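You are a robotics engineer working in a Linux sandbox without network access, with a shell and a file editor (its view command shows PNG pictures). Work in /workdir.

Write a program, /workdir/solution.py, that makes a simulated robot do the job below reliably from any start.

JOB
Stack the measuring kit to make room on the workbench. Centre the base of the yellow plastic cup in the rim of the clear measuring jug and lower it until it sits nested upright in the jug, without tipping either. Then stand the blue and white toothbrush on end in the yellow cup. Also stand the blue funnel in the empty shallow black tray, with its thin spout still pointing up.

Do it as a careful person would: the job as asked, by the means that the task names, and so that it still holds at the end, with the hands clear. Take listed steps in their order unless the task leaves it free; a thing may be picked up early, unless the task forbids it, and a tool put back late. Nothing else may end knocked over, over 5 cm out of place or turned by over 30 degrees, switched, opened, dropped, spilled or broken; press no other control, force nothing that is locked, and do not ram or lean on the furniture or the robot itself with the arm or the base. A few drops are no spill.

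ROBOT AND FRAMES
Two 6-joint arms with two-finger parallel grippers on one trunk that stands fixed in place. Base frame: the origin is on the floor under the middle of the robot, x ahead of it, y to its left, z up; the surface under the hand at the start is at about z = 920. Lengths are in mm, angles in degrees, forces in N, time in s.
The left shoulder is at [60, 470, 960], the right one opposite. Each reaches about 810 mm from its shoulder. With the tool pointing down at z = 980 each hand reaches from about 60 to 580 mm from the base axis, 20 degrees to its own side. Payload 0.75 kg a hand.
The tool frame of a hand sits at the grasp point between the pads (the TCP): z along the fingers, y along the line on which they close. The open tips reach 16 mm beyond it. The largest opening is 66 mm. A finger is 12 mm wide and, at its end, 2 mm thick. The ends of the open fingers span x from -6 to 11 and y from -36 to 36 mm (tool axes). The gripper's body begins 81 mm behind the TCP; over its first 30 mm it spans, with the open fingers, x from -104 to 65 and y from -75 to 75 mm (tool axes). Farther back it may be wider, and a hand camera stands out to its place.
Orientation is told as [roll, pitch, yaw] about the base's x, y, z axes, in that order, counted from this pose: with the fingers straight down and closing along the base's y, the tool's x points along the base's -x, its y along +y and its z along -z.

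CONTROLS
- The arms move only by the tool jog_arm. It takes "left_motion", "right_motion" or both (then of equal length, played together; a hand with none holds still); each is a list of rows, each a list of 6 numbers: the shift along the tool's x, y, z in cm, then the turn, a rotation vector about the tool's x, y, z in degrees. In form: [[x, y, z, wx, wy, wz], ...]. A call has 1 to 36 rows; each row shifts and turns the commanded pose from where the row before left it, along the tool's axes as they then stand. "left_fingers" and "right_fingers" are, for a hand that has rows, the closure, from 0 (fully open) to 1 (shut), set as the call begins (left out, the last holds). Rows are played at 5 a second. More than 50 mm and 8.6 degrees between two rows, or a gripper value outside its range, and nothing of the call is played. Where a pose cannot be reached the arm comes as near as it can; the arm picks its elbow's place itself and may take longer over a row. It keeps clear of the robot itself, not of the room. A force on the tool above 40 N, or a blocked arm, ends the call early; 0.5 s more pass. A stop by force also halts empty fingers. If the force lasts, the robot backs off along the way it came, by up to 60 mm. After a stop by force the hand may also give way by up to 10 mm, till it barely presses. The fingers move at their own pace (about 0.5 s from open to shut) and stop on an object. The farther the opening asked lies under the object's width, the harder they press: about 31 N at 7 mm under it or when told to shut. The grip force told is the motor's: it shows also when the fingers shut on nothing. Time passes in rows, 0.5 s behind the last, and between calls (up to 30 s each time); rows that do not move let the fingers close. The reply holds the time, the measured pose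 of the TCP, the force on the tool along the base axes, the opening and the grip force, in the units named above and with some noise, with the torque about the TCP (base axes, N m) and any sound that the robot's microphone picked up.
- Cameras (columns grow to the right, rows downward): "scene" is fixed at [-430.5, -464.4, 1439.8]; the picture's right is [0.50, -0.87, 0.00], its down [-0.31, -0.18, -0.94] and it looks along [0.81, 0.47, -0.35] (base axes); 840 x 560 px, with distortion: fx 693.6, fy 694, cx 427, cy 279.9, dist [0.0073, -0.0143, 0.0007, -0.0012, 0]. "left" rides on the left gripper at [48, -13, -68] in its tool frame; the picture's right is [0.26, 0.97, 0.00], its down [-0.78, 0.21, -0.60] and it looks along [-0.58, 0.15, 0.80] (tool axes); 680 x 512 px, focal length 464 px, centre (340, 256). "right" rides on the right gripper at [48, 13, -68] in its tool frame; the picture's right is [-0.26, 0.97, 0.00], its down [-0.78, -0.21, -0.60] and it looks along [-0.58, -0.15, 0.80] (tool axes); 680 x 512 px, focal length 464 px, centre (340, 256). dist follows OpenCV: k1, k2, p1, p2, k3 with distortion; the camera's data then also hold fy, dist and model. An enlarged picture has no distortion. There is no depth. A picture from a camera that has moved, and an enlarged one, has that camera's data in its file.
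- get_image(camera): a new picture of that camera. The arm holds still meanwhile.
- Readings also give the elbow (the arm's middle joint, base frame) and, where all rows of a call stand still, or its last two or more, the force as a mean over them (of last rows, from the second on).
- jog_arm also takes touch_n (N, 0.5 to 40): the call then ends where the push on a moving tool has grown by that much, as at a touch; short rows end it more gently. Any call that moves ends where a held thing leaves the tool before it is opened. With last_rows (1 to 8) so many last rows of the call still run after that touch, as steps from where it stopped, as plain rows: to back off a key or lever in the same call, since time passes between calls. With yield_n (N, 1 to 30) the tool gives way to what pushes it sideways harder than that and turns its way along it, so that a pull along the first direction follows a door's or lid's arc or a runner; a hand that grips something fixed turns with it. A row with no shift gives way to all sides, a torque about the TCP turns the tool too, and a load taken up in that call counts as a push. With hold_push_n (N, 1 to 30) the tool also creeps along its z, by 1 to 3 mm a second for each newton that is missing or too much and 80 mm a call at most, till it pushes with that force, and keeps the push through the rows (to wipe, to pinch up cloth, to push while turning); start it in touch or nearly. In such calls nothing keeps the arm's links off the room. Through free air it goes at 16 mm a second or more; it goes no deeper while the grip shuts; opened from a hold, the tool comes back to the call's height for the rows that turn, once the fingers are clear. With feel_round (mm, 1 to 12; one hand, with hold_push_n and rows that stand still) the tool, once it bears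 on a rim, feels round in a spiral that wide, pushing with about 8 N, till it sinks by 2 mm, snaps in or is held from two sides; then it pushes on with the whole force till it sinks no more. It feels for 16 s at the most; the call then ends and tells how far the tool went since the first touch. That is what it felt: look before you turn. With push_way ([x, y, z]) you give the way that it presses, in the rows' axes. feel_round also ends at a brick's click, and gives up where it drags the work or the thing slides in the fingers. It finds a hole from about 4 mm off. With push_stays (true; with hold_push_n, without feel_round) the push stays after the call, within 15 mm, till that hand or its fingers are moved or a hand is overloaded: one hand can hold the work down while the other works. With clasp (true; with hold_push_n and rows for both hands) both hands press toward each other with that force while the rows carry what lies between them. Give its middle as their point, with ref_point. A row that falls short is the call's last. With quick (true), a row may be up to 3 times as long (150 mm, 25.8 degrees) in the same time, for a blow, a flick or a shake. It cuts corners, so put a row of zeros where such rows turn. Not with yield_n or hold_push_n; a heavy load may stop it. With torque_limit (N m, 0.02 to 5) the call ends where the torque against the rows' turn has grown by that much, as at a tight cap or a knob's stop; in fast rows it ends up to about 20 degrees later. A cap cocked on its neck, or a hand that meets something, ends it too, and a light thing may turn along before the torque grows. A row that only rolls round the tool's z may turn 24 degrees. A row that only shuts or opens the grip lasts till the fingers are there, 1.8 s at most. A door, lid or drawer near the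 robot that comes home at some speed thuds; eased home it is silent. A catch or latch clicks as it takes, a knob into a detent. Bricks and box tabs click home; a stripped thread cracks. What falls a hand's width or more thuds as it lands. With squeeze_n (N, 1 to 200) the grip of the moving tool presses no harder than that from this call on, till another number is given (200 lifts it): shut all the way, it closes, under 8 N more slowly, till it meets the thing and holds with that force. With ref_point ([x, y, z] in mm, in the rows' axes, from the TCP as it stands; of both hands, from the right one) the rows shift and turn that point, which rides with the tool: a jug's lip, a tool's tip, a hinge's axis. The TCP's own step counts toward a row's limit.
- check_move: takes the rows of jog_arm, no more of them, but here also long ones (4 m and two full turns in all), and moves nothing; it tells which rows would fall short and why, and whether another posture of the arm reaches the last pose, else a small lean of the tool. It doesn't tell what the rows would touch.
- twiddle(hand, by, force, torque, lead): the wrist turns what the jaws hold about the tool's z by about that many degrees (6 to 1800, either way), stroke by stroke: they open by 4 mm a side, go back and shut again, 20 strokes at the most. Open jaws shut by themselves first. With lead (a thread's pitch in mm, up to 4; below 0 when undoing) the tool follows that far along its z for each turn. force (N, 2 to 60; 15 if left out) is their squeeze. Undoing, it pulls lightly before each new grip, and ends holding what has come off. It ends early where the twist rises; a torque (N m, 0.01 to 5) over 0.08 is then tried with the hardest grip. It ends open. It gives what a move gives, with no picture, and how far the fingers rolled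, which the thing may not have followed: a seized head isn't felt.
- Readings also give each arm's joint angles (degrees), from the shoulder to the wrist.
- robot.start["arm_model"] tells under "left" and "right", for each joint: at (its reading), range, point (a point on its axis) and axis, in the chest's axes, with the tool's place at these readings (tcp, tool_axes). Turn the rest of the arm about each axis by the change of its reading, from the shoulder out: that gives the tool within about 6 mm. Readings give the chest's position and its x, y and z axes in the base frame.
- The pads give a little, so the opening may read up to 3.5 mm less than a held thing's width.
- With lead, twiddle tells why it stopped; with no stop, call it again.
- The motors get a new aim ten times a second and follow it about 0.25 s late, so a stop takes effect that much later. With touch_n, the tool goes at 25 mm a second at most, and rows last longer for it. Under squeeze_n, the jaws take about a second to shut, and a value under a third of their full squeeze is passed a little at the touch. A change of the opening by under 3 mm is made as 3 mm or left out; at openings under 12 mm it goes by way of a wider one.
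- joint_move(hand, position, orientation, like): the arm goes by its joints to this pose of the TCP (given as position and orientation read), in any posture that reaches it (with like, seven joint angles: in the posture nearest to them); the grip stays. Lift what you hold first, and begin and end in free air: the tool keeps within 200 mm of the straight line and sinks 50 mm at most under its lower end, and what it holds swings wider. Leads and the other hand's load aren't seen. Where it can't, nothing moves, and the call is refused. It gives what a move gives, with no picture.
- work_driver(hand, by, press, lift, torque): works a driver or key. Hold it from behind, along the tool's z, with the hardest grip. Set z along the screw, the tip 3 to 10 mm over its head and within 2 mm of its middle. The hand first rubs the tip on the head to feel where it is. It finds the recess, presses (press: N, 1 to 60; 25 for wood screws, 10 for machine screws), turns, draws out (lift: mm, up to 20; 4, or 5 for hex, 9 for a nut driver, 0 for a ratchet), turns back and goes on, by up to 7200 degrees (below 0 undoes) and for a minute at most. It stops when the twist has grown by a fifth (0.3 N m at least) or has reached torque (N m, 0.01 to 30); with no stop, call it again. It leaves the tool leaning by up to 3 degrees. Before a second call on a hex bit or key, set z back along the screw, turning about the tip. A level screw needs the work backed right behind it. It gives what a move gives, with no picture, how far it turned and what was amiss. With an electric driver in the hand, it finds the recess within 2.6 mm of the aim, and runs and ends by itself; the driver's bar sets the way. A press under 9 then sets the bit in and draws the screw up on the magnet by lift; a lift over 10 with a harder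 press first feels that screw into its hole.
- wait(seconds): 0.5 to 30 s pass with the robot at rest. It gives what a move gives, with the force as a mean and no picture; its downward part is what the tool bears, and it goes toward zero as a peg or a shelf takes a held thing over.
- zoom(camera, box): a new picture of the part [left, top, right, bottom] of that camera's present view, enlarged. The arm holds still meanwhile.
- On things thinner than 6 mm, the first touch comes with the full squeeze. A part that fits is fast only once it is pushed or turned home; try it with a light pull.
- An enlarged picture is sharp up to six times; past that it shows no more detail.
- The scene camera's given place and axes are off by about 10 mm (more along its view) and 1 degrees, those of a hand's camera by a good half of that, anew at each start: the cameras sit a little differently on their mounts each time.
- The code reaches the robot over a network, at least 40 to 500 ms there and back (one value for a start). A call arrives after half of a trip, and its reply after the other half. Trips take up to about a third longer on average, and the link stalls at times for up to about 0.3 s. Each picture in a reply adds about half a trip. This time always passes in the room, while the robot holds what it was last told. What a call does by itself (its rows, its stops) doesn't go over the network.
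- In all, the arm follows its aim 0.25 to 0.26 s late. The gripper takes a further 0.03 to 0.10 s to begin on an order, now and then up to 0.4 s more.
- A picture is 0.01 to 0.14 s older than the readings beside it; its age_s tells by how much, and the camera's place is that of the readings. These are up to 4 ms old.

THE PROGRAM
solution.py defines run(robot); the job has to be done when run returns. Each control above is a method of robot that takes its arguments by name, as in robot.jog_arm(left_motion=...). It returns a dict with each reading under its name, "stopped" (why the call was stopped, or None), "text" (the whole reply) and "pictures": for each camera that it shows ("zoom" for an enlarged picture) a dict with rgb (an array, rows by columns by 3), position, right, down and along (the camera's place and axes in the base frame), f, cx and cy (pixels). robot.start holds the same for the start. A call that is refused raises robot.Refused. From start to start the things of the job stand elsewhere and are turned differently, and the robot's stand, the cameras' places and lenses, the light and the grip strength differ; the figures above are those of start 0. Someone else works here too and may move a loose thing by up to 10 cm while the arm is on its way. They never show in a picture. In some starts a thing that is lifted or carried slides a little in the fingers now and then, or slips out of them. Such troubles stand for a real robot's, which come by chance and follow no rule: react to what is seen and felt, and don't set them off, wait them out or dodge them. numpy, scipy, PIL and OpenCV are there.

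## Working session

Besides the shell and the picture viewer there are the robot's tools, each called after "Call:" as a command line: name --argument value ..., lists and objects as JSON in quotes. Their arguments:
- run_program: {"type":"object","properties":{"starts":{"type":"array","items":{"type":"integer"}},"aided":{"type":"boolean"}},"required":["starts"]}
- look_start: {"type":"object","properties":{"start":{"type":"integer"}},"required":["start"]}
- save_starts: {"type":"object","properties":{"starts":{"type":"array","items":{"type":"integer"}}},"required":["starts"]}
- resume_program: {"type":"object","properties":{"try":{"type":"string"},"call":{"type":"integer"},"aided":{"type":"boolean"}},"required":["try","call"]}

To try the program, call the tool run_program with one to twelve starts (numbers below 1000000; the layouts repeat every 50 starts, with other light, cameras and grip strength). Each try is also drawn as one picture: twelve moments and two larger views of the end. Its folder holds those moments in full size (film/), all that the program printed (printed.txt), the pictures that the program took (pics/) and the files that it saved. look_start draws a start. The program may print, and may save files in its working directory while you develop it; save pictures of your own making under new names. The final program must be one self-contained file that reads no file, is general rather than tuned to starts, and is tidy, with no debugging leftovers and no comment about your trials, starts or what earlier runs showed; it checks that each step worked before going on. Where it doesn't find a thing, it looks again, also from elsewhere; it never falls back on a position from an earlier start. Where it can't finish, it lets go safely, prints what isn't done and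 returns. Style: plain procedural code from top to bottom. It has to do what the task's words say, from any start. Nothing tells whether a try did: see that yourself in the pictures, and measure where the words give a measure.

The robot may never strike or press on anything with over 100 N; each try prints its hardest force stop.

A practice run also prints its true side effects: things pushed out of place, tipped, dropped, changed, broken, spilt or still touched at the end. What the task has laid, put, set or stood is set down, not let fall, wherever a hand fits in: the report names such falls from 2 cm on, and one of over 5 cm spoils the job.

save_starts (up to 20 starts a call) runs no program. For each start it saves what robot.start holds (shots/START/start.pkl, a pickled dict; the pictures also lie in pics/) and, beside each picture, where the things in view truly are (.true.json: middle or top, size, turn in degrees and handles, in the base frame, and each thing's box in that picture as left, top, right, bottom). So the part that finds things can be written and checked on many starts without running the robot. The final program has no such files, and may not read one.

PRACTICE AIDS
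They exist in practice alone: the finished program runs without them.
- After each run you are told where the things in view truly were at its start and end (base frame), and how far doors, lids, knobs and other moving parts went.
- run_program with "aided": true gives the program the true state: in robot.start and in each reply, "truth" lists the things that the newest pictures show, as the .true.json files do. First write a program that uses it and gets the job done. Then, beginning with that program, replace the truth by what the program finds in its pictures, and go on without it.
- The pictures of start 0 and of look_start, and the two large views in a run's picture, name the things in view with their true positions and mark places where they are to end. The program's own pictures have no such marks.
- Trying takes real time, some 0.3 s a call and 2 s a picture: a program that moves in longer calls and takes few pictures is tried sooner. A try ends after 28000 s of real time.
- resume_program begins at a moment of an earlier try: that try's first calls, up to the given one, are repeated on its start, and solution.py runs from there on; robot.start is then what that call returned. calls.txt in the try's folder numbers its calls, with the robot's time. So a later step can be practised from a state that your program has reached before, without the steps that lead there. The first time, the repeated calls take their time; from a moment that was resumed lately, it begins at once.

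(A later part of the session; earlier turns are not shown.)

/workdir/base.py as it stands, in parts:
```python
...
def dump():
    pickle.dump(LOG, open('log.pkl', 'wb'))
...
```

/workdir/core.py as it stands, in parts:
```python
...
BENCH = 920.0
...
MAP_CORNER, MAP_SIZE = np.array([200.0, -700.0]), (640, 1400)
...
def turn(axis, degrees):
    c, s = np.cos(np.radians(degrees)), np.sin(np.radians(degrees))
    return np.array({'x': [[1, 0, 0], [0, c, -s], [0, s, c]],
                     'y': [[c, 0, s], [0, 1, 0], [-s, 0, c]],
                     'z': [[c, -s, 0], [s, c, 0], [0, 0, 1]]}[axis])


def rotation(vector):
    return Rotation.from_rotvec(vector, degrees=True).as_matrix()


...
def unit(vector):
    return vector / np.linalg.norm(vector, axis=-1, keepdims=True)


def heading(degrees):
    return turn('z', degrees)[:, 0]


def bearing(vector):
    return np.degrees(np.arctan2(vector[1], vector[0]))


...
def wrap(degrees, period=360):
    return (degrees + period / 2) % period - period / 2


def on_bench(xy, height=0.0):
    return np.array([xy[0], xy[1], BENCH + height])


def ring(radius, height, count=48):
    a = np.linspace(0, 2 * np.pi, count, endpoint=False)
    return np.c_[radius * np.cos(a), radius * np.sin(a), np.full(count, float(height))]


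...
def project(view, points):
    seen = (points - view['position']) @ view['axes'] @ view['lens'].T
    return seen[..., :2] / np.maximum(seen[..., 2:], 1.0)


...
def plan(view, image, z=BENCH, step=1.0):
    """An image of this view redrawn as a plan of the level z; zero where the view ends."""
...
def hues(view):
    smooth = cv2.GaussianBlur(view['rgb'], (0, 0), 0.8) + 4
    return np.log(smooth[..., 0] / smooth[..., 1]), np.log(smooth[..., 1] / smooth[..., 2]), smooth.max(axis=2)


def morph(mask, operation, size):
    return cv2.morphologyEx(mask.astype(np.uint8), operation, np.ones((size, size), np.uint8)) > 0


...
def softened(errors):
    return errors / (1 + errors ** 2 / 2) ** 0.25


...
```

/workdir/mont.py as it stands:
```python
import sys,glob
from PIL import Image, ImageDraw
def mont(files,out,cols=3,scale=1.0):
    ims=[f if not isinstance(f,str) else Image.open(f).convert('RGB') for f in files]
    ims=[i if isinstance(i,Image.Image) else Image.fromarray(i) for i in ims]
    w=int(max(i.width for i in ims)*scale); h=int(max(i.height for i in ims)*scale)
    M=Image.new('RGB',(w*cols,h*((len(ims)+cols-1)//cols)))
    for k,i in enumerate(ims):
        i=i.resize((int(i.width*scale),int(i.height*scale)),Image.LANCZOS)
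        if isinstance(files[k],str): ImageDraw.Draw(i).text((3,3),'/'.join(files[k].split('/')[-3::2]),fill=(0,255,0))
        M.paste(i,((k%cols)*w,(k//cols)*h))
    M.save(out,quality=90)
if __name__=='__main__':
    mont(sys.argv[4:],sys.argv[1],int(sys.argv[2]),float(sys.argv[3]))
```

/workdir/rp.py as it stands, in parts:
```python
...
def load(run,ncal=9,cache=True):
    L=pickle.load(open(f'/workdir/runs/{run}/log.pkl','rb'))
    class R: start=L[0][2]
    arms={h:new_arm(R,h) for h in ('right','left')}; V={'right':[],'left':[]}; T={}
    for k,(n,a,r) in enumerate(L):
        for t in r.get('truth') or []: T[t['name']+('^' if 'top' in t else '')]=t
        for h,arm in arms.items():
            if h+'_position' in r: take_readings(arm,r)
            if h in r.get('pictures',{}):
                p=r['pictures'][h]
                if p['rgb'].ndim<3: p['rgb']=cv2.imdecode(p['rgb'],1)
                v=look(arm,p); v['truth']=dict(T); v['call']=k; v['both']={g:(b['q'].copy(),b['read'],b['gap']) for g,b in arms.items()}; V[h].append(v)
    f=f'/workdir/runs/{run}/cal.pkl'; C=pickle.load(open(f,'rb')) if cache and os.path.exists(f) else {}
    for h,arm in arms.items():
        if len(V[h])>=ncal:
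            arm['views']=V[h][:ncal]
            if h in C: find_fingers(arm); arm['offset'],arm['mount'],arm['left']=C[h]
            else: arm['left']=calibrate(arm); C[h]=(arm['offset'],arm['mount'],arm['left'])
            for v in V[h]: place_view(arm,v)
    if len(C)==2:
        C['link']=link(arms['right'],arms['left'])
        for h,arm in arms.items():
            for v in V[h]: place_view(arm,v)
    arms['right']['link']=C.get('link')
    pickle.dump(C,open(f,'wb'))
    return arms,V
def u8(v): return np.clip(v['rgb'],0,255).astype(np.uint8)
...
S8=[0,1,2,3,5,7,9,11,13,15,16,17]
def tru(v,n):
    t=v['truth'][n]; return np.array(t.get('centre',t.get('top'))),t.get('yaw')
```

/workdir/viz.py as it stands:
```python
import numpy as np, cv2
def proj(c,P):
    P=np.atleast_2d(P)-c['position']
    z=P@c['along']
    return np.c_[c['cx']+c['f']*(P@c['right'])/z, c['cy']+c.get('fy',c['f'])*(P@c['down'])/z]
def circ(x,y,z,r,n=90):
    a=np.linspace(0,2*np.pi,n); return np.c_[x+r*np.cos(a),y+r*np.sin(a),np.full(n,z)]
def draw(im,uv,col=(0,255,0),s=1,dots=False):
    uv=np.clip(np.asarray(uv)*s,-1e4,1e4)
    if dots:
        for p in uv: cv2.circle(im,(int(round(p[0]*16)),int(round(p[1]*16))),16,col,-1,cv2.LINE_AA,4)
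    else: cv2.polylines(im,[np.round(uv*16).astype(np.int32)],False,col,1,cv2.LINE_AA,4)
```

View /workdir/v/r0.jpg

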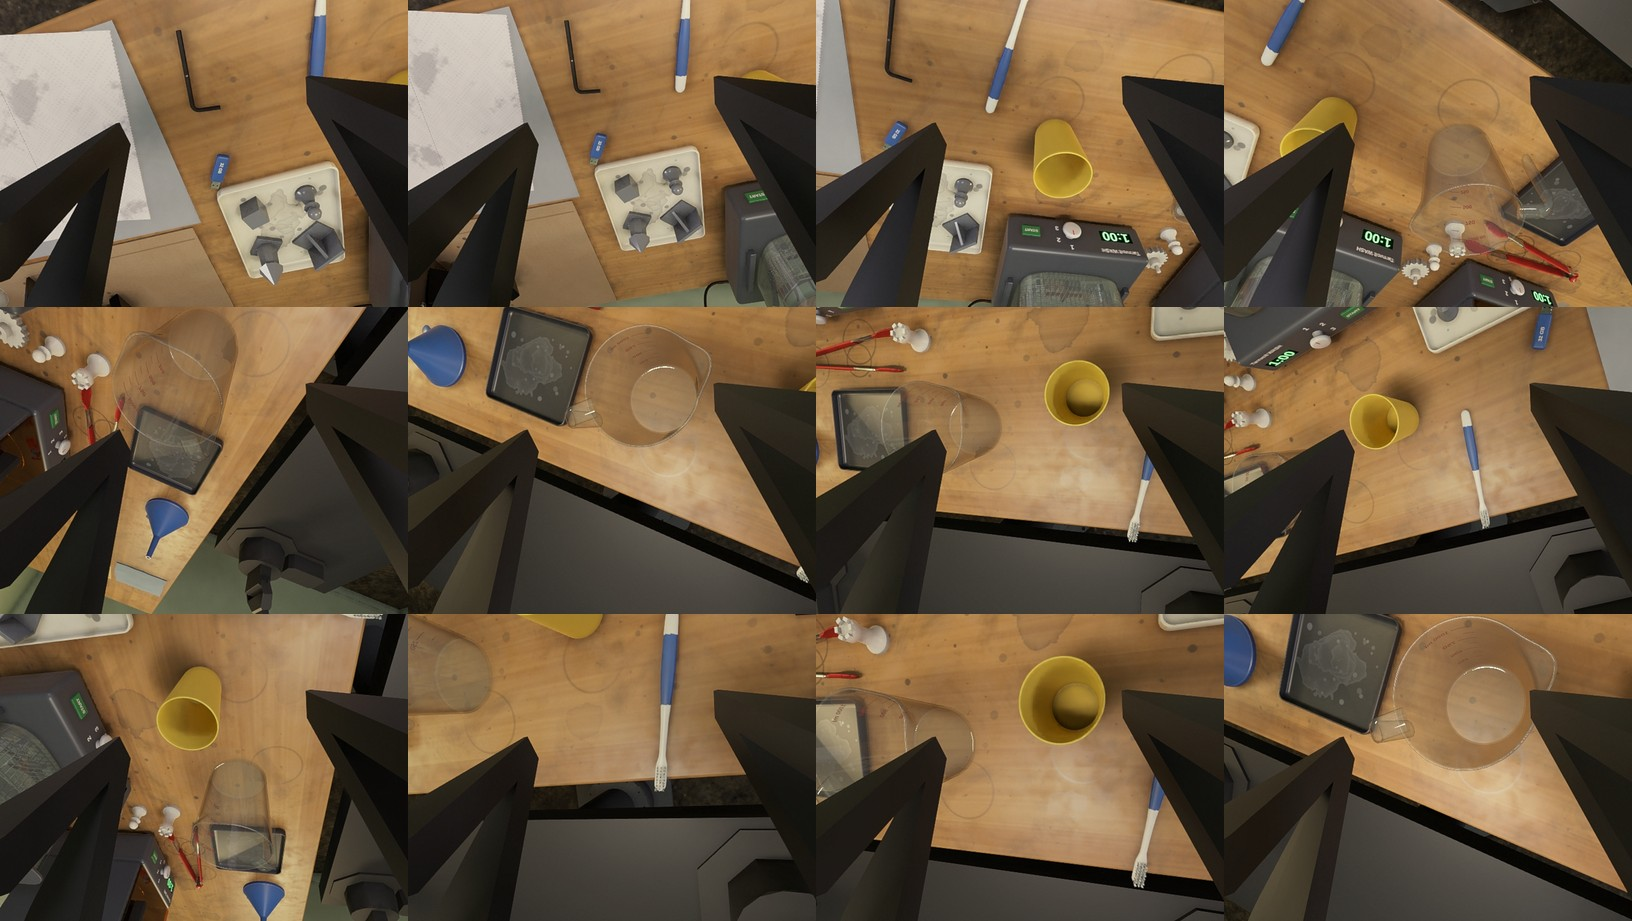

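View /workdir/v/l0.jpg

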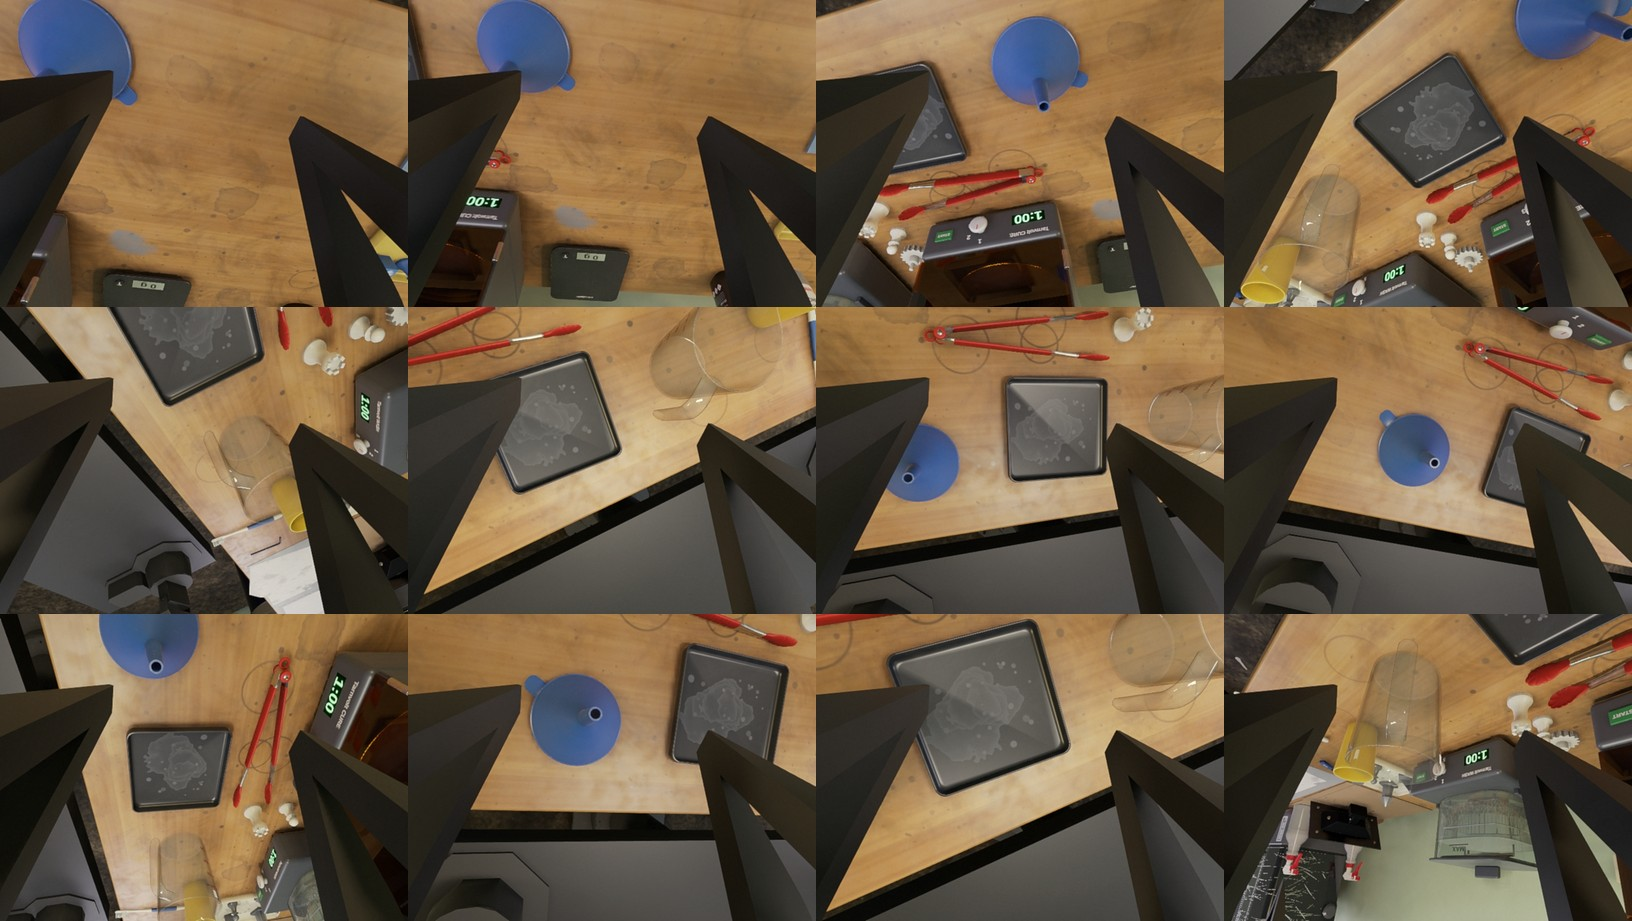

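```bash
cd /workdir && cat > t.py <<'E'
from rp import *
arms,V=load('007_start0')
mont([u8(v) for v in V['right'][9:]],f'v/a.jpg',4,0.6)
E
python3 t.py
```

```text
(no output)
```

View /workdir/v/a.jpg

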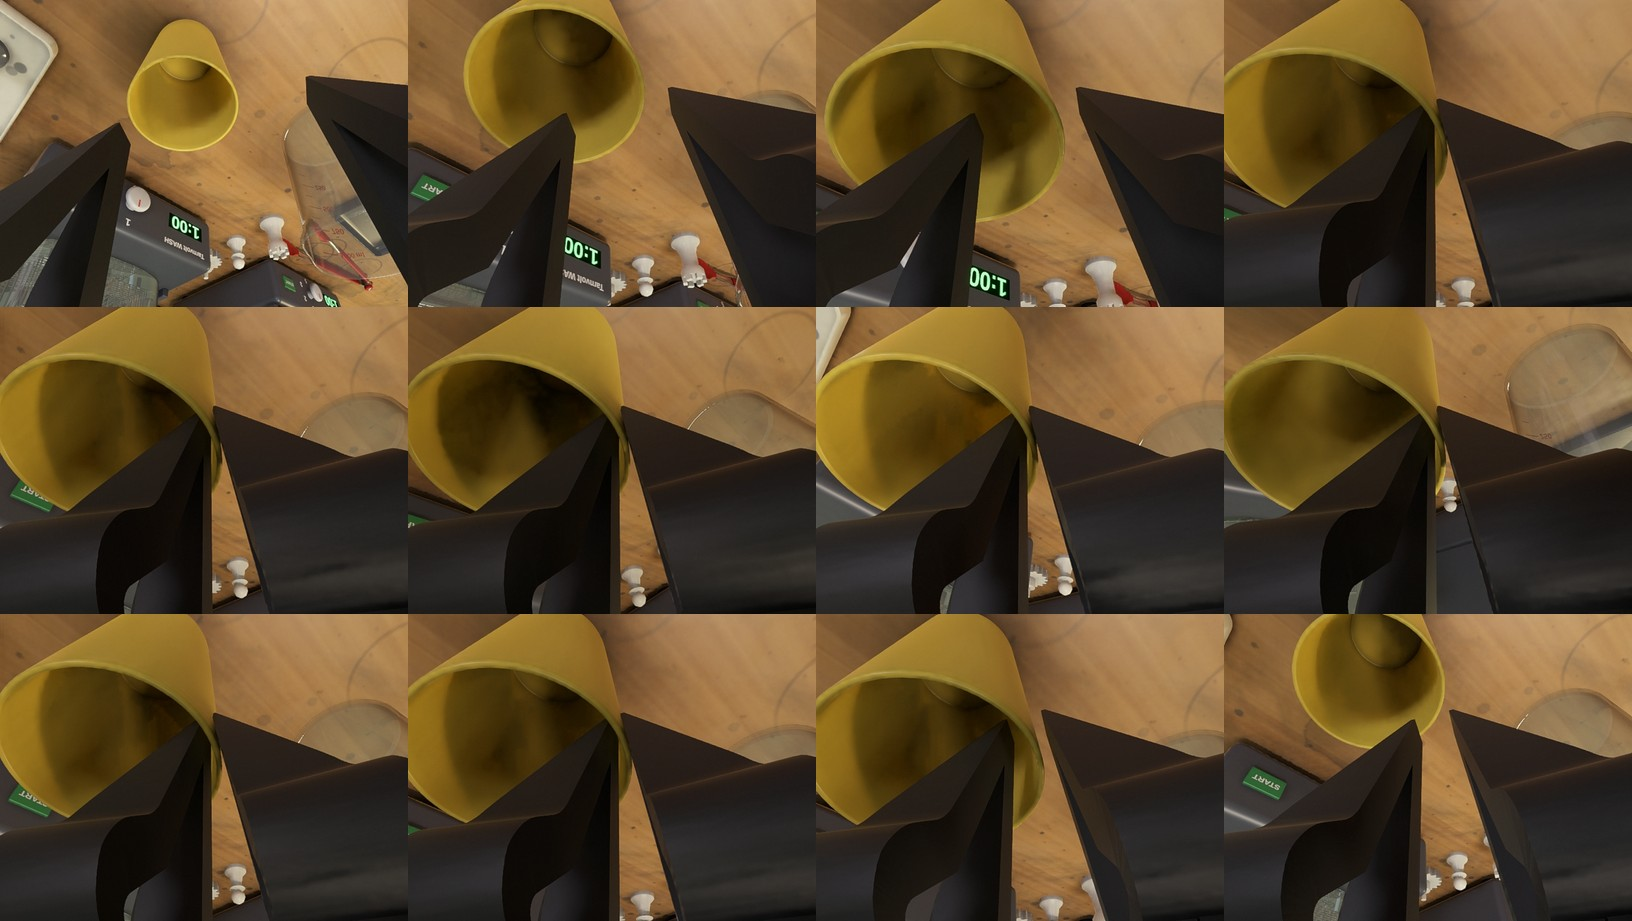

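```bash
cd /workdir && cat > t.py <<'E'
from rp import *
ims=[]
for s in S8:
    arms,V=load(f'008_start{s}')
    for k in (9,7):
        v=V['right'][k]; c,yaw=tru(V['right'][-1],'cleaning toothbrush')
        a,b=np.meshgrid(np.arange(-110,110,.33),np.arange(-16,16,.33))
        P=c+a[...,None]*heading(yaw)+b[...,None]*heading(yaw+90); P[...,2]=928
        uv=project(v,P).astype(np.float32)
        im=cv2.remap(u8(v),uv[...,0],uv[...,1],cv2.INTER_LINEAR)
        for t in range(-95,96,10): im[:5,int((t+110)/.33)]=(0,255,0)
        ims.append(im)
mont(ims,'v/a.jpg',2,1.0)
E
python3 t.py
```

```text
(no output)
```

View /workdir/v/a.jpg

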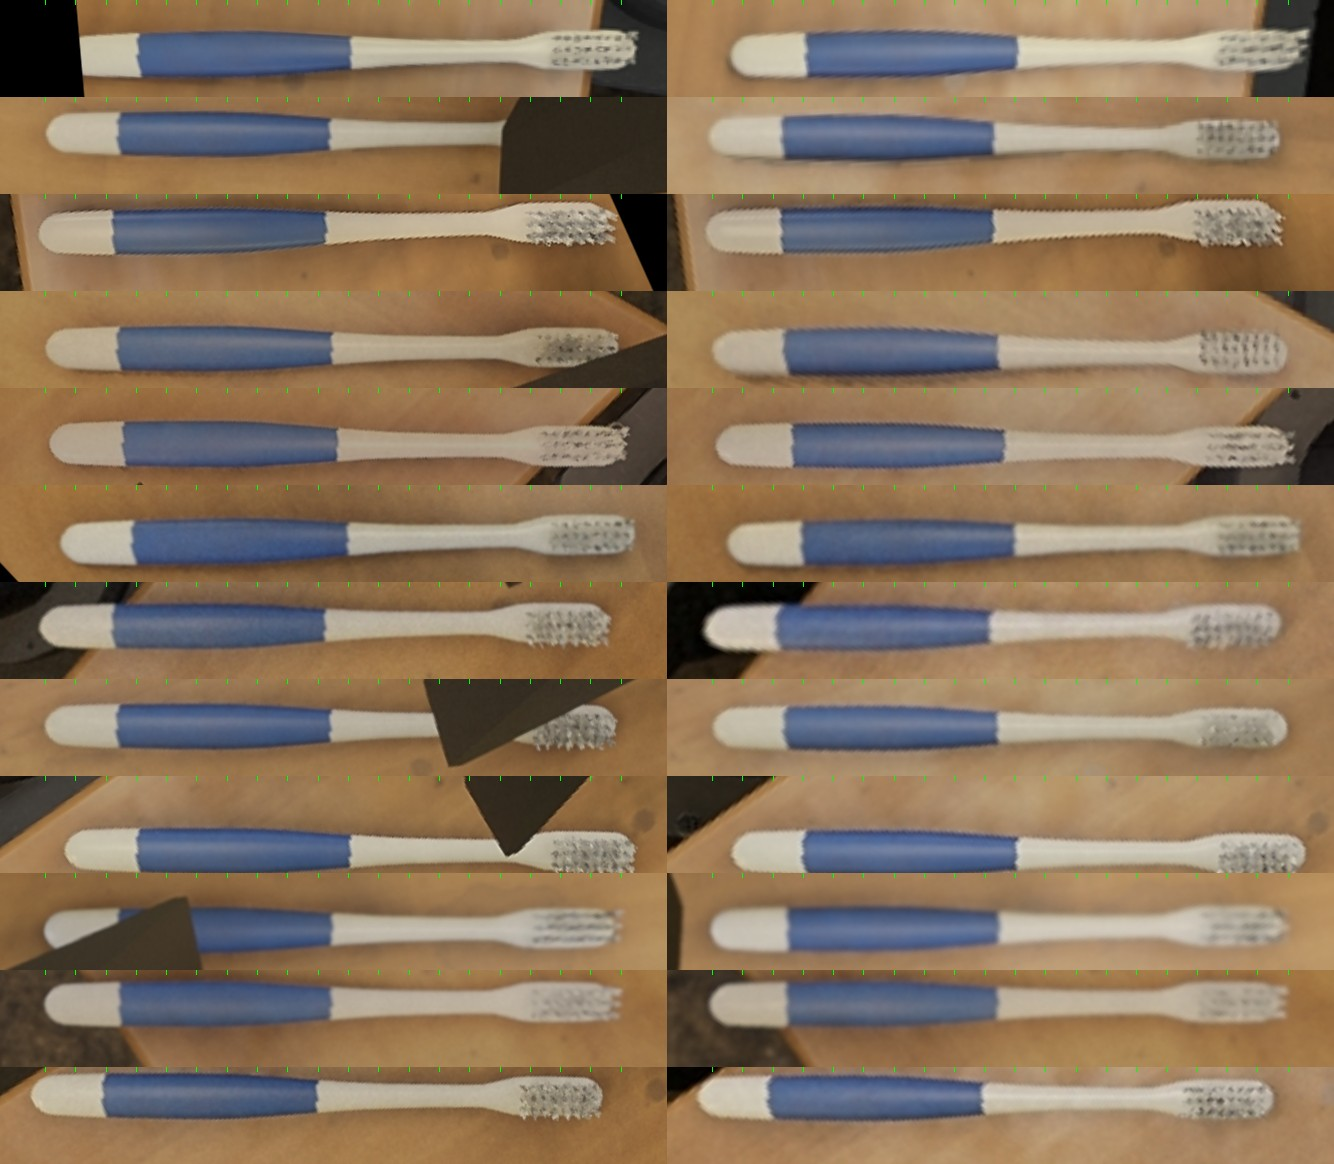

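```bash
cd /workdir && cat > t.py <<'E'
from rp import *
import json,glob
LAY=[]
for s in range(20):
    T={}
    for f in glob.glob(f'shots/{s}/**/*.true.json',recursive=True):
        d=json.load(open(f)); d=d if isinstance(d,list) else d.get('things',d)
        for t in d: T[t['name']+('^' if 'top' in t else '')]=t
    if os.path.exists(f'runs/008_start{s}/log.pkl'):
        for n,a,r in pickle.load(open(f'runs/008_start{s}/log.pkl','rb')):
            for t in r.get('truth') or []: T[t['name']+('^' if 'top' in t else '')]=t
    LAY.append(T)
    try:
        g=lambda n:(np.array(T[n].get('centre',T[n].get('top')))[:2],T[n].get('yaw'))
        c,_=g('plastic cup'); j,jy=g('jug^'); b,by=g('cleaning toothbrush'); f,fy=g('funnel'); t,ty=g('draining tray')
        h=j+95*heading(jy)[:2]; neck=b+45*heading(by)[:2]; S=np.array([60,-470])
        print(s,'cup',c,'jug',j,jy,'D',round(np.linalg.norm(j-S)),'cup-jug',round(np.linalg.norm(c-j)),'cup-handle',round(np.linalg.norm(c-h)),'neck',neck,'neck-jug',round(np.linalg.norm(neck-j)),'neck-handle',round(np.linalg.norm(neck-h)),'head rel',round(wrap(by-bearing(neck-S))),'tray-jug',round(np.linalg.norm(t-j)),'tray-fun',round(np.linalg.norm(t-f)),'wx',T.get('washer timer dial',{}).get('centre'))
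    except KeyError as e: print(s,'missing',e)
pickle.dump(LAY,open('layouts.pkl','wb'))
E
python3 t.py
```

```text
0 cup [ 450. -270.] jug [411. -86.] 126.0 D 520 cup-jug 188 cup-handle 278 neck [ 287.6 -350. ] neck-jug 291 neck-handle 347 head rel 143 tray-jug 222 tray-fun 227 wx [608.0, -205.0, 966.0]
1 cup [ 406. -346.] jug [439. -89.] -87.0 D 537 cup-jug 259 cup-handle 167 neck [ 303.5 -451.7] neck-jug 387 neck-handle 302 head rel -101 tray-jug 210 tray-fun 204 wx [608.0, -255.0, 966.0]
2 cup [ 523. -278.] jug [ 563. -148.] 177.0 D 597 cup-jug 136 cup-handle 146 neck [ 498.7 -344.5] neck-jug 207 neck-handle 204 head rel -9 tray-jug 283 tray-fun 236 wx [708.0, -205.0, 966.0]
3 cup [ 437. -271.] jug [357. -50.] 105.0 D 514 cup-jug 235 cup-handle 330 neck [ 290.5 -306. ] neck-jug 264 neck-handle 350 head rel -155 tray-jug 272 tray-fun 202 wx [608.0, -155.0, 966.0]
4 missing 'jug^'
5 cup [ 530. -247.] jug [398. -65.] -16.0 D 528 cup-jug 225 cup-handle 161 neck [ 321.7 -338.6] neck-jug 284 neck-handle 299 head rel 107 tray-jug 192 tray-fun 190 wx [658.0, -255.0, 966.0]
6 missing 'jug^'
7 cup [ 510. -212.] jug [ 356. -109.] 88.0 D 467 cup-jug 185 cup-handle 249 neck [ 343.  -439.1] neck-jug 330 neck-handle 425 head rel -165 tray-jug 224 tray-fun 358 wx [608.0, -205.0, 966.0]
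8 missing 'jug^'
9 cup [ 448. -340.] jug [409. -45.] 128.0 D 550 cup-jug 298 cup-handle 382 neck [ 341.5 -304.9] neck-jug 269 neck-handle 335 head rel -70 tray-jug 226 tray-fun 361 wx [608.0, -155.0, 966.0]
10 missing 'jug^'
11 cup [ 447. -359.] jug [343. -91.] 43.0 D 473 cup-jug 287 cup-handle 335 neck [ 340.7 -387.5] neck-jug 297 neck-handle 368 head rel -87 tray-jug 248 tray-fun 322 wx [608.0, -205.0, 966.0]
12 cup [ 341. -299.] jug [399. -94.] 57.0 D 506 cup-jug 213 cup-handle 305 neck [ 357.3 -387.5] neck-jug 296 neck-handle 385 head rel 157 tray-jug 251 tray-fun 235 wx None
13 cup [ 502. -355.] jug [ 427. -103.] 123.0 D 519 cup-jug 263 cup-handle 355 neck [ 396.5 -356.4] neck-jug 255 neck-handle 334 head rel -73 tray-jug 272 tray-fun 273 wx [658.0, -155.0, 966.0]
14 cup [ 484. -288.] jug [407. -71.] -118.0 D 529 cup-jug 230 cup-handle 180 neck [ 285.  -378.2] neck-jug 331 neck-handle 236 head rel 175 tray-jug 235 tray-fun 306 wx None
15 cup [ 529. -330.] jug [ 396. -141.] -159.0 D 470 cup-jug 231 cup-handle 270 neck [ 384.  -321.6] neck-jug 181 neck-handle 165 head rel 74 tray-jug 261 tray-fun 293 wx [658.0, -255.0, 966.0]
16 cup [ 610. -386.] jug [ 534. -214.] -8.0 D 539 cup-jug 188 cup-handle 160 neck [ 501.3 -400.8] neck-jug 190 neck-handle 215 head rel 25 tray-jug 321 tray-fun 330 wx [758.0, -255.0, 966.0]
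17 cup [ 431. -274.] jug [395.  -9.] 52.0 D 570 cup-jug 267 cup-handle 341 neck [ 333.5 -347.7] neck-jug 344 neck-handle 431 head rel -81 tray-jug 261 tray-fun 256 wx [608.0, -155.0, 966.0]
18 cup [ 323. -284.] jug [427. -71.] 75.0 D 542 cup-jug 237 cup-handle 331 neck [ 298.9 -415.3] neck-jug 367 neck-handle 462 head rel -169 tray-jug 240 tray-fun 237 wx None
19 missing 'jug^'
```

```bash
cd /workdir && cat > see.py <<'E'


# ---------------------------------------------------------------- the things

def lathe(*profile):
    return np.vstack([ring(radius, height) for radius, height in profile])


def rounded_box(length, width, corner, heights):
    arc = ring(corner, 0, 32) @ turn('z', 5).T
    return np.vstack([arc + np.sign(arc) * [length / 2 - corner, width / 2 - corner, 0] + [0, 0, z] for z in heights])


# Each thing is a list of convex parts (colour, points), standing on its origin along its z.
CUP = [('yellow', lathe((26.5, 0), (28, 2), (36.5, 99), (36, 100)))]
BRUSH = [('blue', lathe((7, 24), (7.5, 50), (7, 70), (5.3, 94))),
         ('white', lathe((2, 0), (5, 3), (6.3, 10), (7, 24))),
         ('white', lathe((5.2, 94), (3.7, 140)))]
FUNNEL = [('blue', lathe((57.5, 0), (57.5, 3), (8, 75))), ('blue', lathe((7, 90), (6, 125)))]
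TRAY = [('grey', rounded_box(170, 160, 12, [18]))]
JUG_HEIGHT, JUG_RIM, JUG_FOOT = 145.0, 58.0, 49.0


def placed(pose, points):
    return pose[0] + np.asarray(points, float) @ pose[1].T


def colour(view, name):
    """How much each pixel has this colour, from 0 to 1; not a number where fingers may hide it."""
    if name not in view:
        red, yellow, bright = hues(view)
        amount = {'yellow': np.minimum((yellow - 1.5 * red - 0.15) / 0.35, (yellow - 0.45) / 0.2),
                  'blue': (0.25 - yellow - red) / 0.7,
                  'white': np.minimum((0.42 - np.abs(yellow - 0.08)) / 0.22, (bright - 90) / 50),
                  'grey': np.minimum((0.62 - np.abs(red + yellow)) / 0.35, (190 - bright) / 30)}[name]
        amount = np.clip(amount, 0, 1)
        black = morph(morph((bright < 62) & (amount < 0.5), cv2.MORPH_OPEN, 5), cv2.MORPH_DILATE, 5)
        view[name] = np.where(view['arm']['fingers'] if view['gap'] > 60 else black, np.nan, amount)
    return view[name]


def sample(image, pixels):
    return map_coordinates(image, [pixels[..., 1], pixels[..., 0]], order=1, cval=np.nan)


def outline_marks(view, name, points, pose, reach):
    """Spots on a part's outline, their outward normals, and the colour edges found near them."""
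    pixels = project(view, placed(pose, points))
    hull = cv2.convexHull(pixels.astype(np.float32), returnPoints=False)[:, 0]
    corners = np.r_[hull, hull[:1]]
    lengths = np.r_[0, np.cumsum(np.linalg.norm(np.diff(pixels[corners], axis=0), axis=1))]
    at = np.interp(np.linspace(0, lengths[-1], int(np.clip(lengths[-1] / 6, 12, 200)), endpoint=False),
                   lengths, np.arange(len(corners)))
    k, part = at.astype(int), (at % 1)[:, None]
    spots = points[corners[k]] * (1 - part) + points[corners[k + 1]] * part
    normals = unit(pixels[corners[k + 1]] - pixels[corners[k]] + 1e-9)[:, ::-1] * [1, -1]
    start, offsets = project(view, placed(pose, spots)), np.arange(-reach, reach + 0.1, 0.5)
    lines = start[:, None] + offsets[:, None] * normals[:, None]
    drop = sum(sample(colour(view, name), lines - d * normals[:, None]) * np.sign(d) for d in (-3, -1, 1, 3)) / 2
    best = np.argmax(np.nan_to_num(drop) - 0.2 * np.abs(offsets) / reach, axis=1)
    found = drop[np.arange(len(best)), best] > 0.35
    shown = np.isfinite(drop[:, len(offsets) // 2])
    return view, spots[found], normals[found], lines[np.arange(len(best)), best][found], shown.sum()


def fit(thing, pose, views, spread, frame=None, reaches=(30, 12, 4)):
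    """Fit a thing's outline to views. spread: how far it may shift along and turn about the axes of frame.

    Returns the pose, the number of outline spots that agree, and their share of those in sight."""
    pivot, axes = frame or (pose[0], np.eye(3))

    def moved(x):
        swing = rotation(axes @ (x[3:] * spread[3:]))
        return pivot + axes @ (x[:3] * spread[:3]) + swing @ (pose[0] - pivot), swing @ pose[1]

    def errors(x, marks, scale):
        now = moved(x)
        apart = [np.sum((project(view, placed(now, spots)) - edges) * normals, axis=1)
                 for view, spots, normals, edges, _ in marks]
        return np.r_[x, softened(np.concatenate([[]] + apart) / scale)]

    x = np.zeros(6)
    for reach in reaches:
        marks = [outline_marks(view, name, points, moved(x), reach) for view in views for name, points in thing
                 if np.min((placed(moved(x), points) - view['position']) @ view['axes'][:, 2]) > 15]
        x = least_squares(errors, x, args=(marks, 1 + reach / 5), max_nfev=15).x
    agree = np.sum(np.abs(errors(x, marks, 2.5)[6:]) < 1)
    return moved(x), agree, agree / max(sum(mark[4] for mark in marks), 1)


def evidence(views, name, height, step):
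    """A plan of the level at this height: positive where the views show the colour, else negative."""
    return sum(plan(view, np.nan_to_num(2 * colour(view, name) - 1), BENCH + height, step) for view in views)


def stencil(reach, step):
    """The x and y of each cell in a square of the plan, counted from its middle."""
    cells = np.arange(-(reach // step), reach // step + 1) * step
    return np.meshgrid(cells, cells, indexing='ij')


def matched(image, kernel):
    return cv2.filter2D(image, -1, (kernel / np.abs(kernel).sum()).astype(np.float32), borderType=cv2.BORDER_CONSTANT)


def best_place(scores, step, near):
    """Which of these plans has the best score within near = (place, radius), where, and that score."""
    x, y = np.ogrid[:scores[0].shape[0], :scores[0].shape[1]]
    inside = np.hypot(MAP_CORNER[0] + x * step - near[0][0], MAP_CORNER[1] + y * step - near[0][1]) < near[1]
    k, i, j = np.unravel_index(np.argmax(np.where(inside, scores, -np.inf)), np.shape(scores))
    return k, MAP_CORNER + np.array([i, j]) * step, scores[k][i, j]


def find_round(thing, discs, views, near):
    """The pose of an upright round thing, given discs (radius, height) that lie inside it."""
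    distance = np.hypot(*stencil(60, 3))
    score = sum(matched(evidence(views, thing[0][0], height, 3), distance < radius) for radius, height in discs)
    start = on_bench(best_place([score], 3, near)[1]), np.eye(3)
    pose, agree, share = fit(thing, start, views, [20, 20, 0, 0, 0, 0], reaches=(16, 8, 4))
    return pose if agree > 25 and share > 0.5 else None


def find_cup(views, near):
    return find_round(CUP, [(26, 5), (30, 50), (34, 97)], views, near)


def find_funnel(views, near):
    """The funnel's pose, with its x towards the tab on its rim."""
    pose = find_round(FUNNEL, [(55, 2), (28, 40)], views, near)
    if pose is None:
        return None
    around = [np.nan_to_num(2 * sample(colour(view, 'blue'), project(view, placed(pose, ring(radius, 2, 120)))) - 1)
              for view in views for radius in (63, 67, 71)]
    tab = np.argmax(sum(np.roll(np.sum(around, axis=0), k) for k in range(-2, 3)))
    return pose[0], turn('z', 3 * tab)


def find_tray(views, near):
    grey, (x, y), yaws, scores = evidence(views, 'grey', 10, 4), stencil(140, 4), range(0, 180, 6), []
    for yaw in yaws:
        along, across = np.tensordot(turn('z', -yaw)[:2, :2], [x, y], 1)
        outside = np.maximum(np.abs(along) - 85, np.abs(across) - 80)
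        scores.append(np.minimum(matched(grey, (outside < -2) & (outside > -40)), -matched(grey, np.abs(outside - 10) < 8)))
    k, xy, _ = best_place(scores, 4, near)
    fits = [fit(TRAY, (on_bench(xy), turn('z', yaws[k] + quarter)), views, [20, 20, 0, 0, 0, 10], reaches=(16, 8, 4))
            for quarter in (0, 90)]
    pose, agree, share = max(fits, key=lambda found: found[1])
    return pose if agree > 50 and share > 0.5 else None


def find_brush(views, near):
    """The lying toothbrush's pose: its origin at the handle's end, its z towards the head."""
    blue, white = (np.maximum(evidence(views, name, 8, 2.5), -0.3) for name in ('blue', 'white'))
    (x, y), yaws, scores = stencil(100, 2.5), range(0, 360, 6), []
    for yaw in yaws:
        along, across = np.abs(np.tensordot(turn('z', -yaw)[:2, :2], [x, y], 1) + [[[0]], [[0]]])
        ahead = heading(yaw)[0] * x + heading(yaw)[1] * y
        line = (across < 5) * 2.0 - (np.abs(across - 17) < 5)
        grip, rest = line * (np.abs(ahead + 35) < 35), line * ((along > 72) | (ahead > 0)) * (along < 93)
        scores.append(np.minimum(matched(blue, grip), 2 * matched(white, rest)) + matched(blue, grip) + matched(white, rest))
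    k, xy, _ = best_place(scores, 2.5, near)
    middle, axes = on_bench(xy, 7), turn('z', yaws[k]) @ turn('y', 90)
    pose, agree, share = fit(BRUSH, (middle - 94 * axes[:, 2], axes), views, [10, 10, 0, 0, 0, 6],
                             (middle, np.eye(3)), reaches=(12, 6, 3))
    return pose if agree > 25 and share > 0.5 else None


def edge_field(views, height, step):
    """A plan of the edges at this height, as complex numbers whose angle is twice the edge's."""
    field = 0
    for view in views:
        clear = ~(view['arm']['fingers'] if view['gap'] > 60 else np.isnan(colour(view, 'blue')))
        grey = plan(view, cv2.GaussianBlur(np.log(view['rgb'].mean(axis=2) + 15), (0, 0), 0.8 * step), BENCH + height, step)
        slope = (cv2.Sobel(grey, -1, 0, 1) + 1j * cv2.Sobel(grey, -1, 1, 0)) / 8
        valid = morph(plan(view, clear, BENCH + height, step) > 0.99, cv2.MORPH_ERODE, 5)
        field = field + valid * slope ** 2 / (np.abs(slope) ** 2 + 0.02 ** 2)
    return field


def circle_score(field, radius, width, step):
    x, y = stencil(radius + 3 * width, step)
    band = np.exp(-0.5 * ((np.hypot(x, y) - radius) / width) ** 2)
    kernel = band / band.sum() * np.exp(2j * np.arctan2(y, x))
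    return sum(cv2.filter2D(part(field).astype(np.float32), -1, part(kernel).astype(np.float32),
                            borderType=cv2.BORDER_CONSTANT) for part in (np.real, np.imag))
E
cat > t.py <<'E'
from rp import *
import time
ALL=(np.array([450,0]),700)
for s in S8:
    arms,V=load(f'008_start{s}'); R,L=V['right'],V['left']; T=R[-1]
    def e(p,n,off=0,ax=0):
        if p is None: return None
        c,y=tru(T if n in T['truth'] else L[-1],n)
        q=p[0]+off*p[1][:,ax]
        return np.r_[(q-c)[:2],wrap(bearing(p[1][:,ax])-y,180 if 'tray' in n else 360) if n!='plastic cup' else 0]
    t=time.time()
    print(s,'cup',e(find_cup(R[:9],ALL),'plastic cup'),e(find_cup(R[10:11],ALL),'plastic cup'),
      'brush',e(find_brush(R[:9],ALL),'cleaning toothbrush',95,2),e(find_brush(R[9:10],ALL),'cleaning toothbrush',95,2),
      'fun',e(find_funnel(L[:9],ALL),'funnel',10),e(find_funnel(L[9:10],ALL),'funnel',10),
      'tray',e(find_tray(L[:9],ALL),'draining tray'),e(find_tray(L[10:11],ALL),'draining tray'),round(time.time()-t,1))
E
python3 t.py
```

```text
0 cup [-5.3 -0.4  0. ] [-5.1 -0.6  0. ] brush [-6.  -0.4 -0.4] [-6.5  0.1 -1. ] fun [-4.9 -0.1  2. ] [-4.7 -0.3  2. ] tray [-5.5  0.5 -0. ] [-5.2 -0.8 -0.1] 4.4
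1 cup [-2.7  2.4  0. ] [-3.1  1.8  0. ] brush [-2.8  1.5  0.2] [-3.8  1.   0.1] fun [-1.7 -0.5  1. ] [-2.  -0.8  1. ] tray [-3.3  0.5 -0.5] [-3.3 -0.8 -0.5] 4.3
2 cup [-1.1 -5.6  0. ] [-1.  -5.8  0. ] brush [-0.7 -5.1 -1.4] [-1.1 -5.1 -1.3] fun [ 3.5 -5.9 -1. ] [ 3.8 -6.3 -1. ] tray [ 0.9 -4.5  0.4] [ 2.2 -5.9  0. ] 4.1
3 cup [ 2.5 -2.   0. ] [ 3.3 -2.   0. ] brush [ 2.4 -1.2 -0.2] [ 2.5 -1.1 -0.1] fun [ 5.8 -1.3  0. ] [ 5.5 -1.7  0. ] tray [ 4.5 -0.6 -0.1] [ 4.8 -0.8 -0.3] 4.0
5 cup [-2.8  0.3  0. ] [-2.7 -0.1  0. ] brush [-3.7 -0.9  0.1] [-2.7 -0.6  0.1] fun [-4.4  0.3 -1. ] [-4.5  0.1 -1. ] tray [-4.8  1.   0.4] [-4.2 -0.2  0.3] 3.9
7 cup [-1.4 -2.5  0. ] [-1.8 -3.8  0. ] brush [-3.9 -3.4 -1. ] [-3.9 -3.2 -1.1] fun [ 1.7 -1.5 -1. ] [ 1.8 -1.8  2. ] tray [-0.6 -1.8  0.3] [-0.6 -3.   0.3] 4.1
9 cup [-3.7  1.1  0. ] [-3.   0.5  0. ] brush [-2.9  0.7 -0.7] [-2.7 -0.3 -0.5] fun [-2.3  1.5  2. ] [-2.1  0.7 -1. ] tray [-3.3  1.2  0.1] [-3.4  0.3  0. ] 4.0
11 cup [0.  1.1 0. ] [-0.   0.9  0. ] brush [-0.7 -0.3 -0.6] [-0.8  0.3 -0.2] fun [ 0.1  1.1 -1. ] [ 0.3  0.6 -1. ] tray [-1.1  1.  -0.2] [-0.9  0.4 -0.2] 3.9
13 cup [11.2  2.7  0. ] [11.4  2.3  0. ] brush [10.4  0.1 -0.4] [10.6 -0.   0.1] fun [5.8 2.  1. ] [5.2 1.7 1. ] tray [6.2 2.6 1. ] [6.5 1.7 0.9] 3.9
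15 cup [-1.6 -1.9  0. ] [-1.2 -1.6  0. ] brush [-2.8 -0.3  0.1] [-2.3 -1.1  0.2] fun [ 3.3 -1.3  0. ] [ 1.7 -1.6  3. ] tray [ 0.3 -1.5 -0.2] [ 0.4 -1.8 -0.2] 4.0
16 cup [ 1.  -4.9  0. ] [ 3.  -5.4  0. ] brush [ 2.2 -3.7  0.3] [ 3.1 -4.2 -0.3] fun [ 9.  -4.4  1. ] [ 11.1  -3.4 -20. ] tray [ 4.4 -3.6  0.1] [ 5.  -4.4 -0.1] 4.0
17 cup [-8.   1.9  0. ] [-7.3  1.6  0. ] brush [-8.3  0.5 -0.2] [-8.1  0.5  0.3] fun [-9.7 -0.8  0. ] [-9.9 -1.5  0. ] tray [-9.6 -0.5  0.3] [-10.7   0.1   0. ] 3.9
```

```bash
cd /workdir && cat > t.py <<'E'
from rp import *
import time
ALL=(np.array([450,0]),700)
ims=[]
for s in S8:
    arms,V=load(f'008_start{s}'); R,L=V['right'],V['left']; T=R[-1]
    c,yaw=tru(T,'jug^'); off=find_cup(R[:9],ALL)[0][:2]-tru(T,'plastic cup')[0][:2]
    out=[]
    for views in (R[:9],R[11:12],L[11:12],L[12:13]):
        rim=circle_score(edge_field(views,145,1.0),58,2,1.0); foot=circle_score(edge_field(views,2,1.0),49,2,1.0)
        for sc in (rim,rim+foot):
            k,xy,b=best_place([sc],1.0,ALL)
            sc2=sc.copy(); i,j=(xy-MAP_CORNER).astype(int); sc2[max(i-15,0):i+15,j-15:j+15]=0
            out.append('%s %.2f/%.2f'%((xy-c[:2]-off).round(),b,sc2.max()))
    print(s,' | '.join(out))
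    v=R[11]; a,b=np.meshgrid(np.arange(-80,120,.5),np.arange(-75,75,.5))
    P=np.r_[c[:2]+off,1065]+a[...,None]*heading(yaw)+b[...,None]*heading(yaw+90)
    uv=project(v,P).astype(np.float32); ims.append(cv2.remap(u8(v),uv[...,0],uv[...,1],cv2.INTER_LINEAR))
mont(ims,'v/a.jpg',4,1.0)
E
python3 t.py
```

```text
0 [-1. -1.] 1.77/0.67 | [ 0. -1.] 3.87/1.32 | [0. 0.] 0.43/0.36 | [0. 0.] 1.02/0.38 | [4. 3.] 0.26/0.25 | [ 0. -1.] 0.50/0.34 | [3. 3.] 0.28/0.25 | [ 0. -2.] 0.53/0.35
1 [-1. -1.] 1.88/0.57 | [-0. -1.] 3.78/1.29 | [-0. -0.] 0.46/0.25 | [-0. -1.] 1.06/0.31 | [-2. -1.] 0.27/0.27 | [-1. -2.] 0.58/0.35 | [  1. -63.] 0.26/0.26 | [-1. -2.] 0.57/0.34
2 [ 0. -0.] 1.07/0.64 | [ 0. -0.] 2.64/1.35 | [ 1. -0.] 0.34/0.28 | [ 1. -0.] 0.85/0.34 | [2. 1.] 0.24/0.23 | [ 1. -0.] 0.55/0.35 | [2. 1.] 0.25/0.24 | [ 1. -0.] 0.56/0.37
3 [ 1. -0.] 1.33/0.84 | [1. 1.] 3.25/1.51 | [ 1. -0.] 0.42/0.28 | [1. 1.] 0.95/0.43 | [104. 113.] 0.25/0.23 | [3. 1.] 0.38/0.32 | [103. 114.] 0.25/0.23 | [3. 1.] 0.39/0.31
5 [-1.  1.] 1.33/0.53 | [-1.  1.] 3.03/0.86 | [-2.  1.] 0.32/0.18 | [-1. -0.] 0.85/0.25 | [  91. -365.] 0.25/0.22 | [-0.  1.] 0.49/0.33 | [  90. -364.] 0.25/0.23 | [ 1. -0.] 0.47/0.33
7 [-1.  0.] 1.61/0.60 | [-1.  0.] 3.94/1.28 | [-1.  1.] 0.40/0.20 | [-1.  0.] 0.98/0.31 | [  85. -141.] 0.24/0.24 | [-1.  0.] 0.55/0.34 | [ 58. -35.] 0.24/0.24 | [-1.  0.] 0.55/0.31
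9 [ 2. -1.] 1.70/0.79 | [ 2. -1.] 3.57/1.19 | [ 3. -0.] 0.41/0.30 | [ 2. -0.] 1.02/0.28 | [ 8. -3.] 0.22/0.22 | [ 5. -3.] 0.40/0.34 | [ 34. 210.] 0.21/0.21 | [ 4. -4.] 0.38/0.37
11 [-0. -0.] 1.75/0.89 | [-0. -0.] 4.00/1.57 | [-0. -0.] 0.32/0.26 | [-0. -0.] 0.82/0.33 | [117. 112.] 0.26/0.22 | [ 2. -4.] 0.44/0.30 | [118. 112.] 0.24/0.22 | [ 2. -5.] 0.46/0.29
13 [-2. -1.] 1.61/0.74 | [-2. -1.] 3.50/1.42 | [ -7. 156.] 0.41/0.40 | [-2. -1.] 0.93/0.42 | [ 64. 129.] 0.26/0.25 | [-1. -2.] 0.50/0.30 | [  73. -228.] 0.25/0.25 | [-1. -2.] 0.51/0.30
15 [1. 1.] 1.57/0.70 | [1. 1.] 3.49/1.47 | [1. 2.] 0.35/0.22 | [1. 1.] 0.93/0.25 | [109. 114.] 0.24/0.22 | [1. 3.] 0.43/0.37 | [104. 117.] 0.25/0.21 | [1. 2.] 0.41/0.38
16 [ 1. -1.] 1.00/0.69 | [ 2. -0.] 2.69/1.29 | [ 3. -1.] 0.41/0.23 | [ 2. -0.] 0.95/0.32 | [ 61. 137.] 0.26/0.25 | [1. 2.] 0.53/0.29 | [ 66. 137.] 0.27/0.25 | [1. 1.] 0.55/0.28
17 [-0. -1.] 1.14/0.69 | [-0.  0.] 2.85/1.12 | [-32. 136.] 0.36/0.36 | [-0.  0.] 0.90/0.32 | [-6.  4.] 0.32/0.23 | [-4.  3.] 0.56/0.34 | [-6.  4.] 0.31/0.22 | [-4.  2.] 0.54/0.32
```

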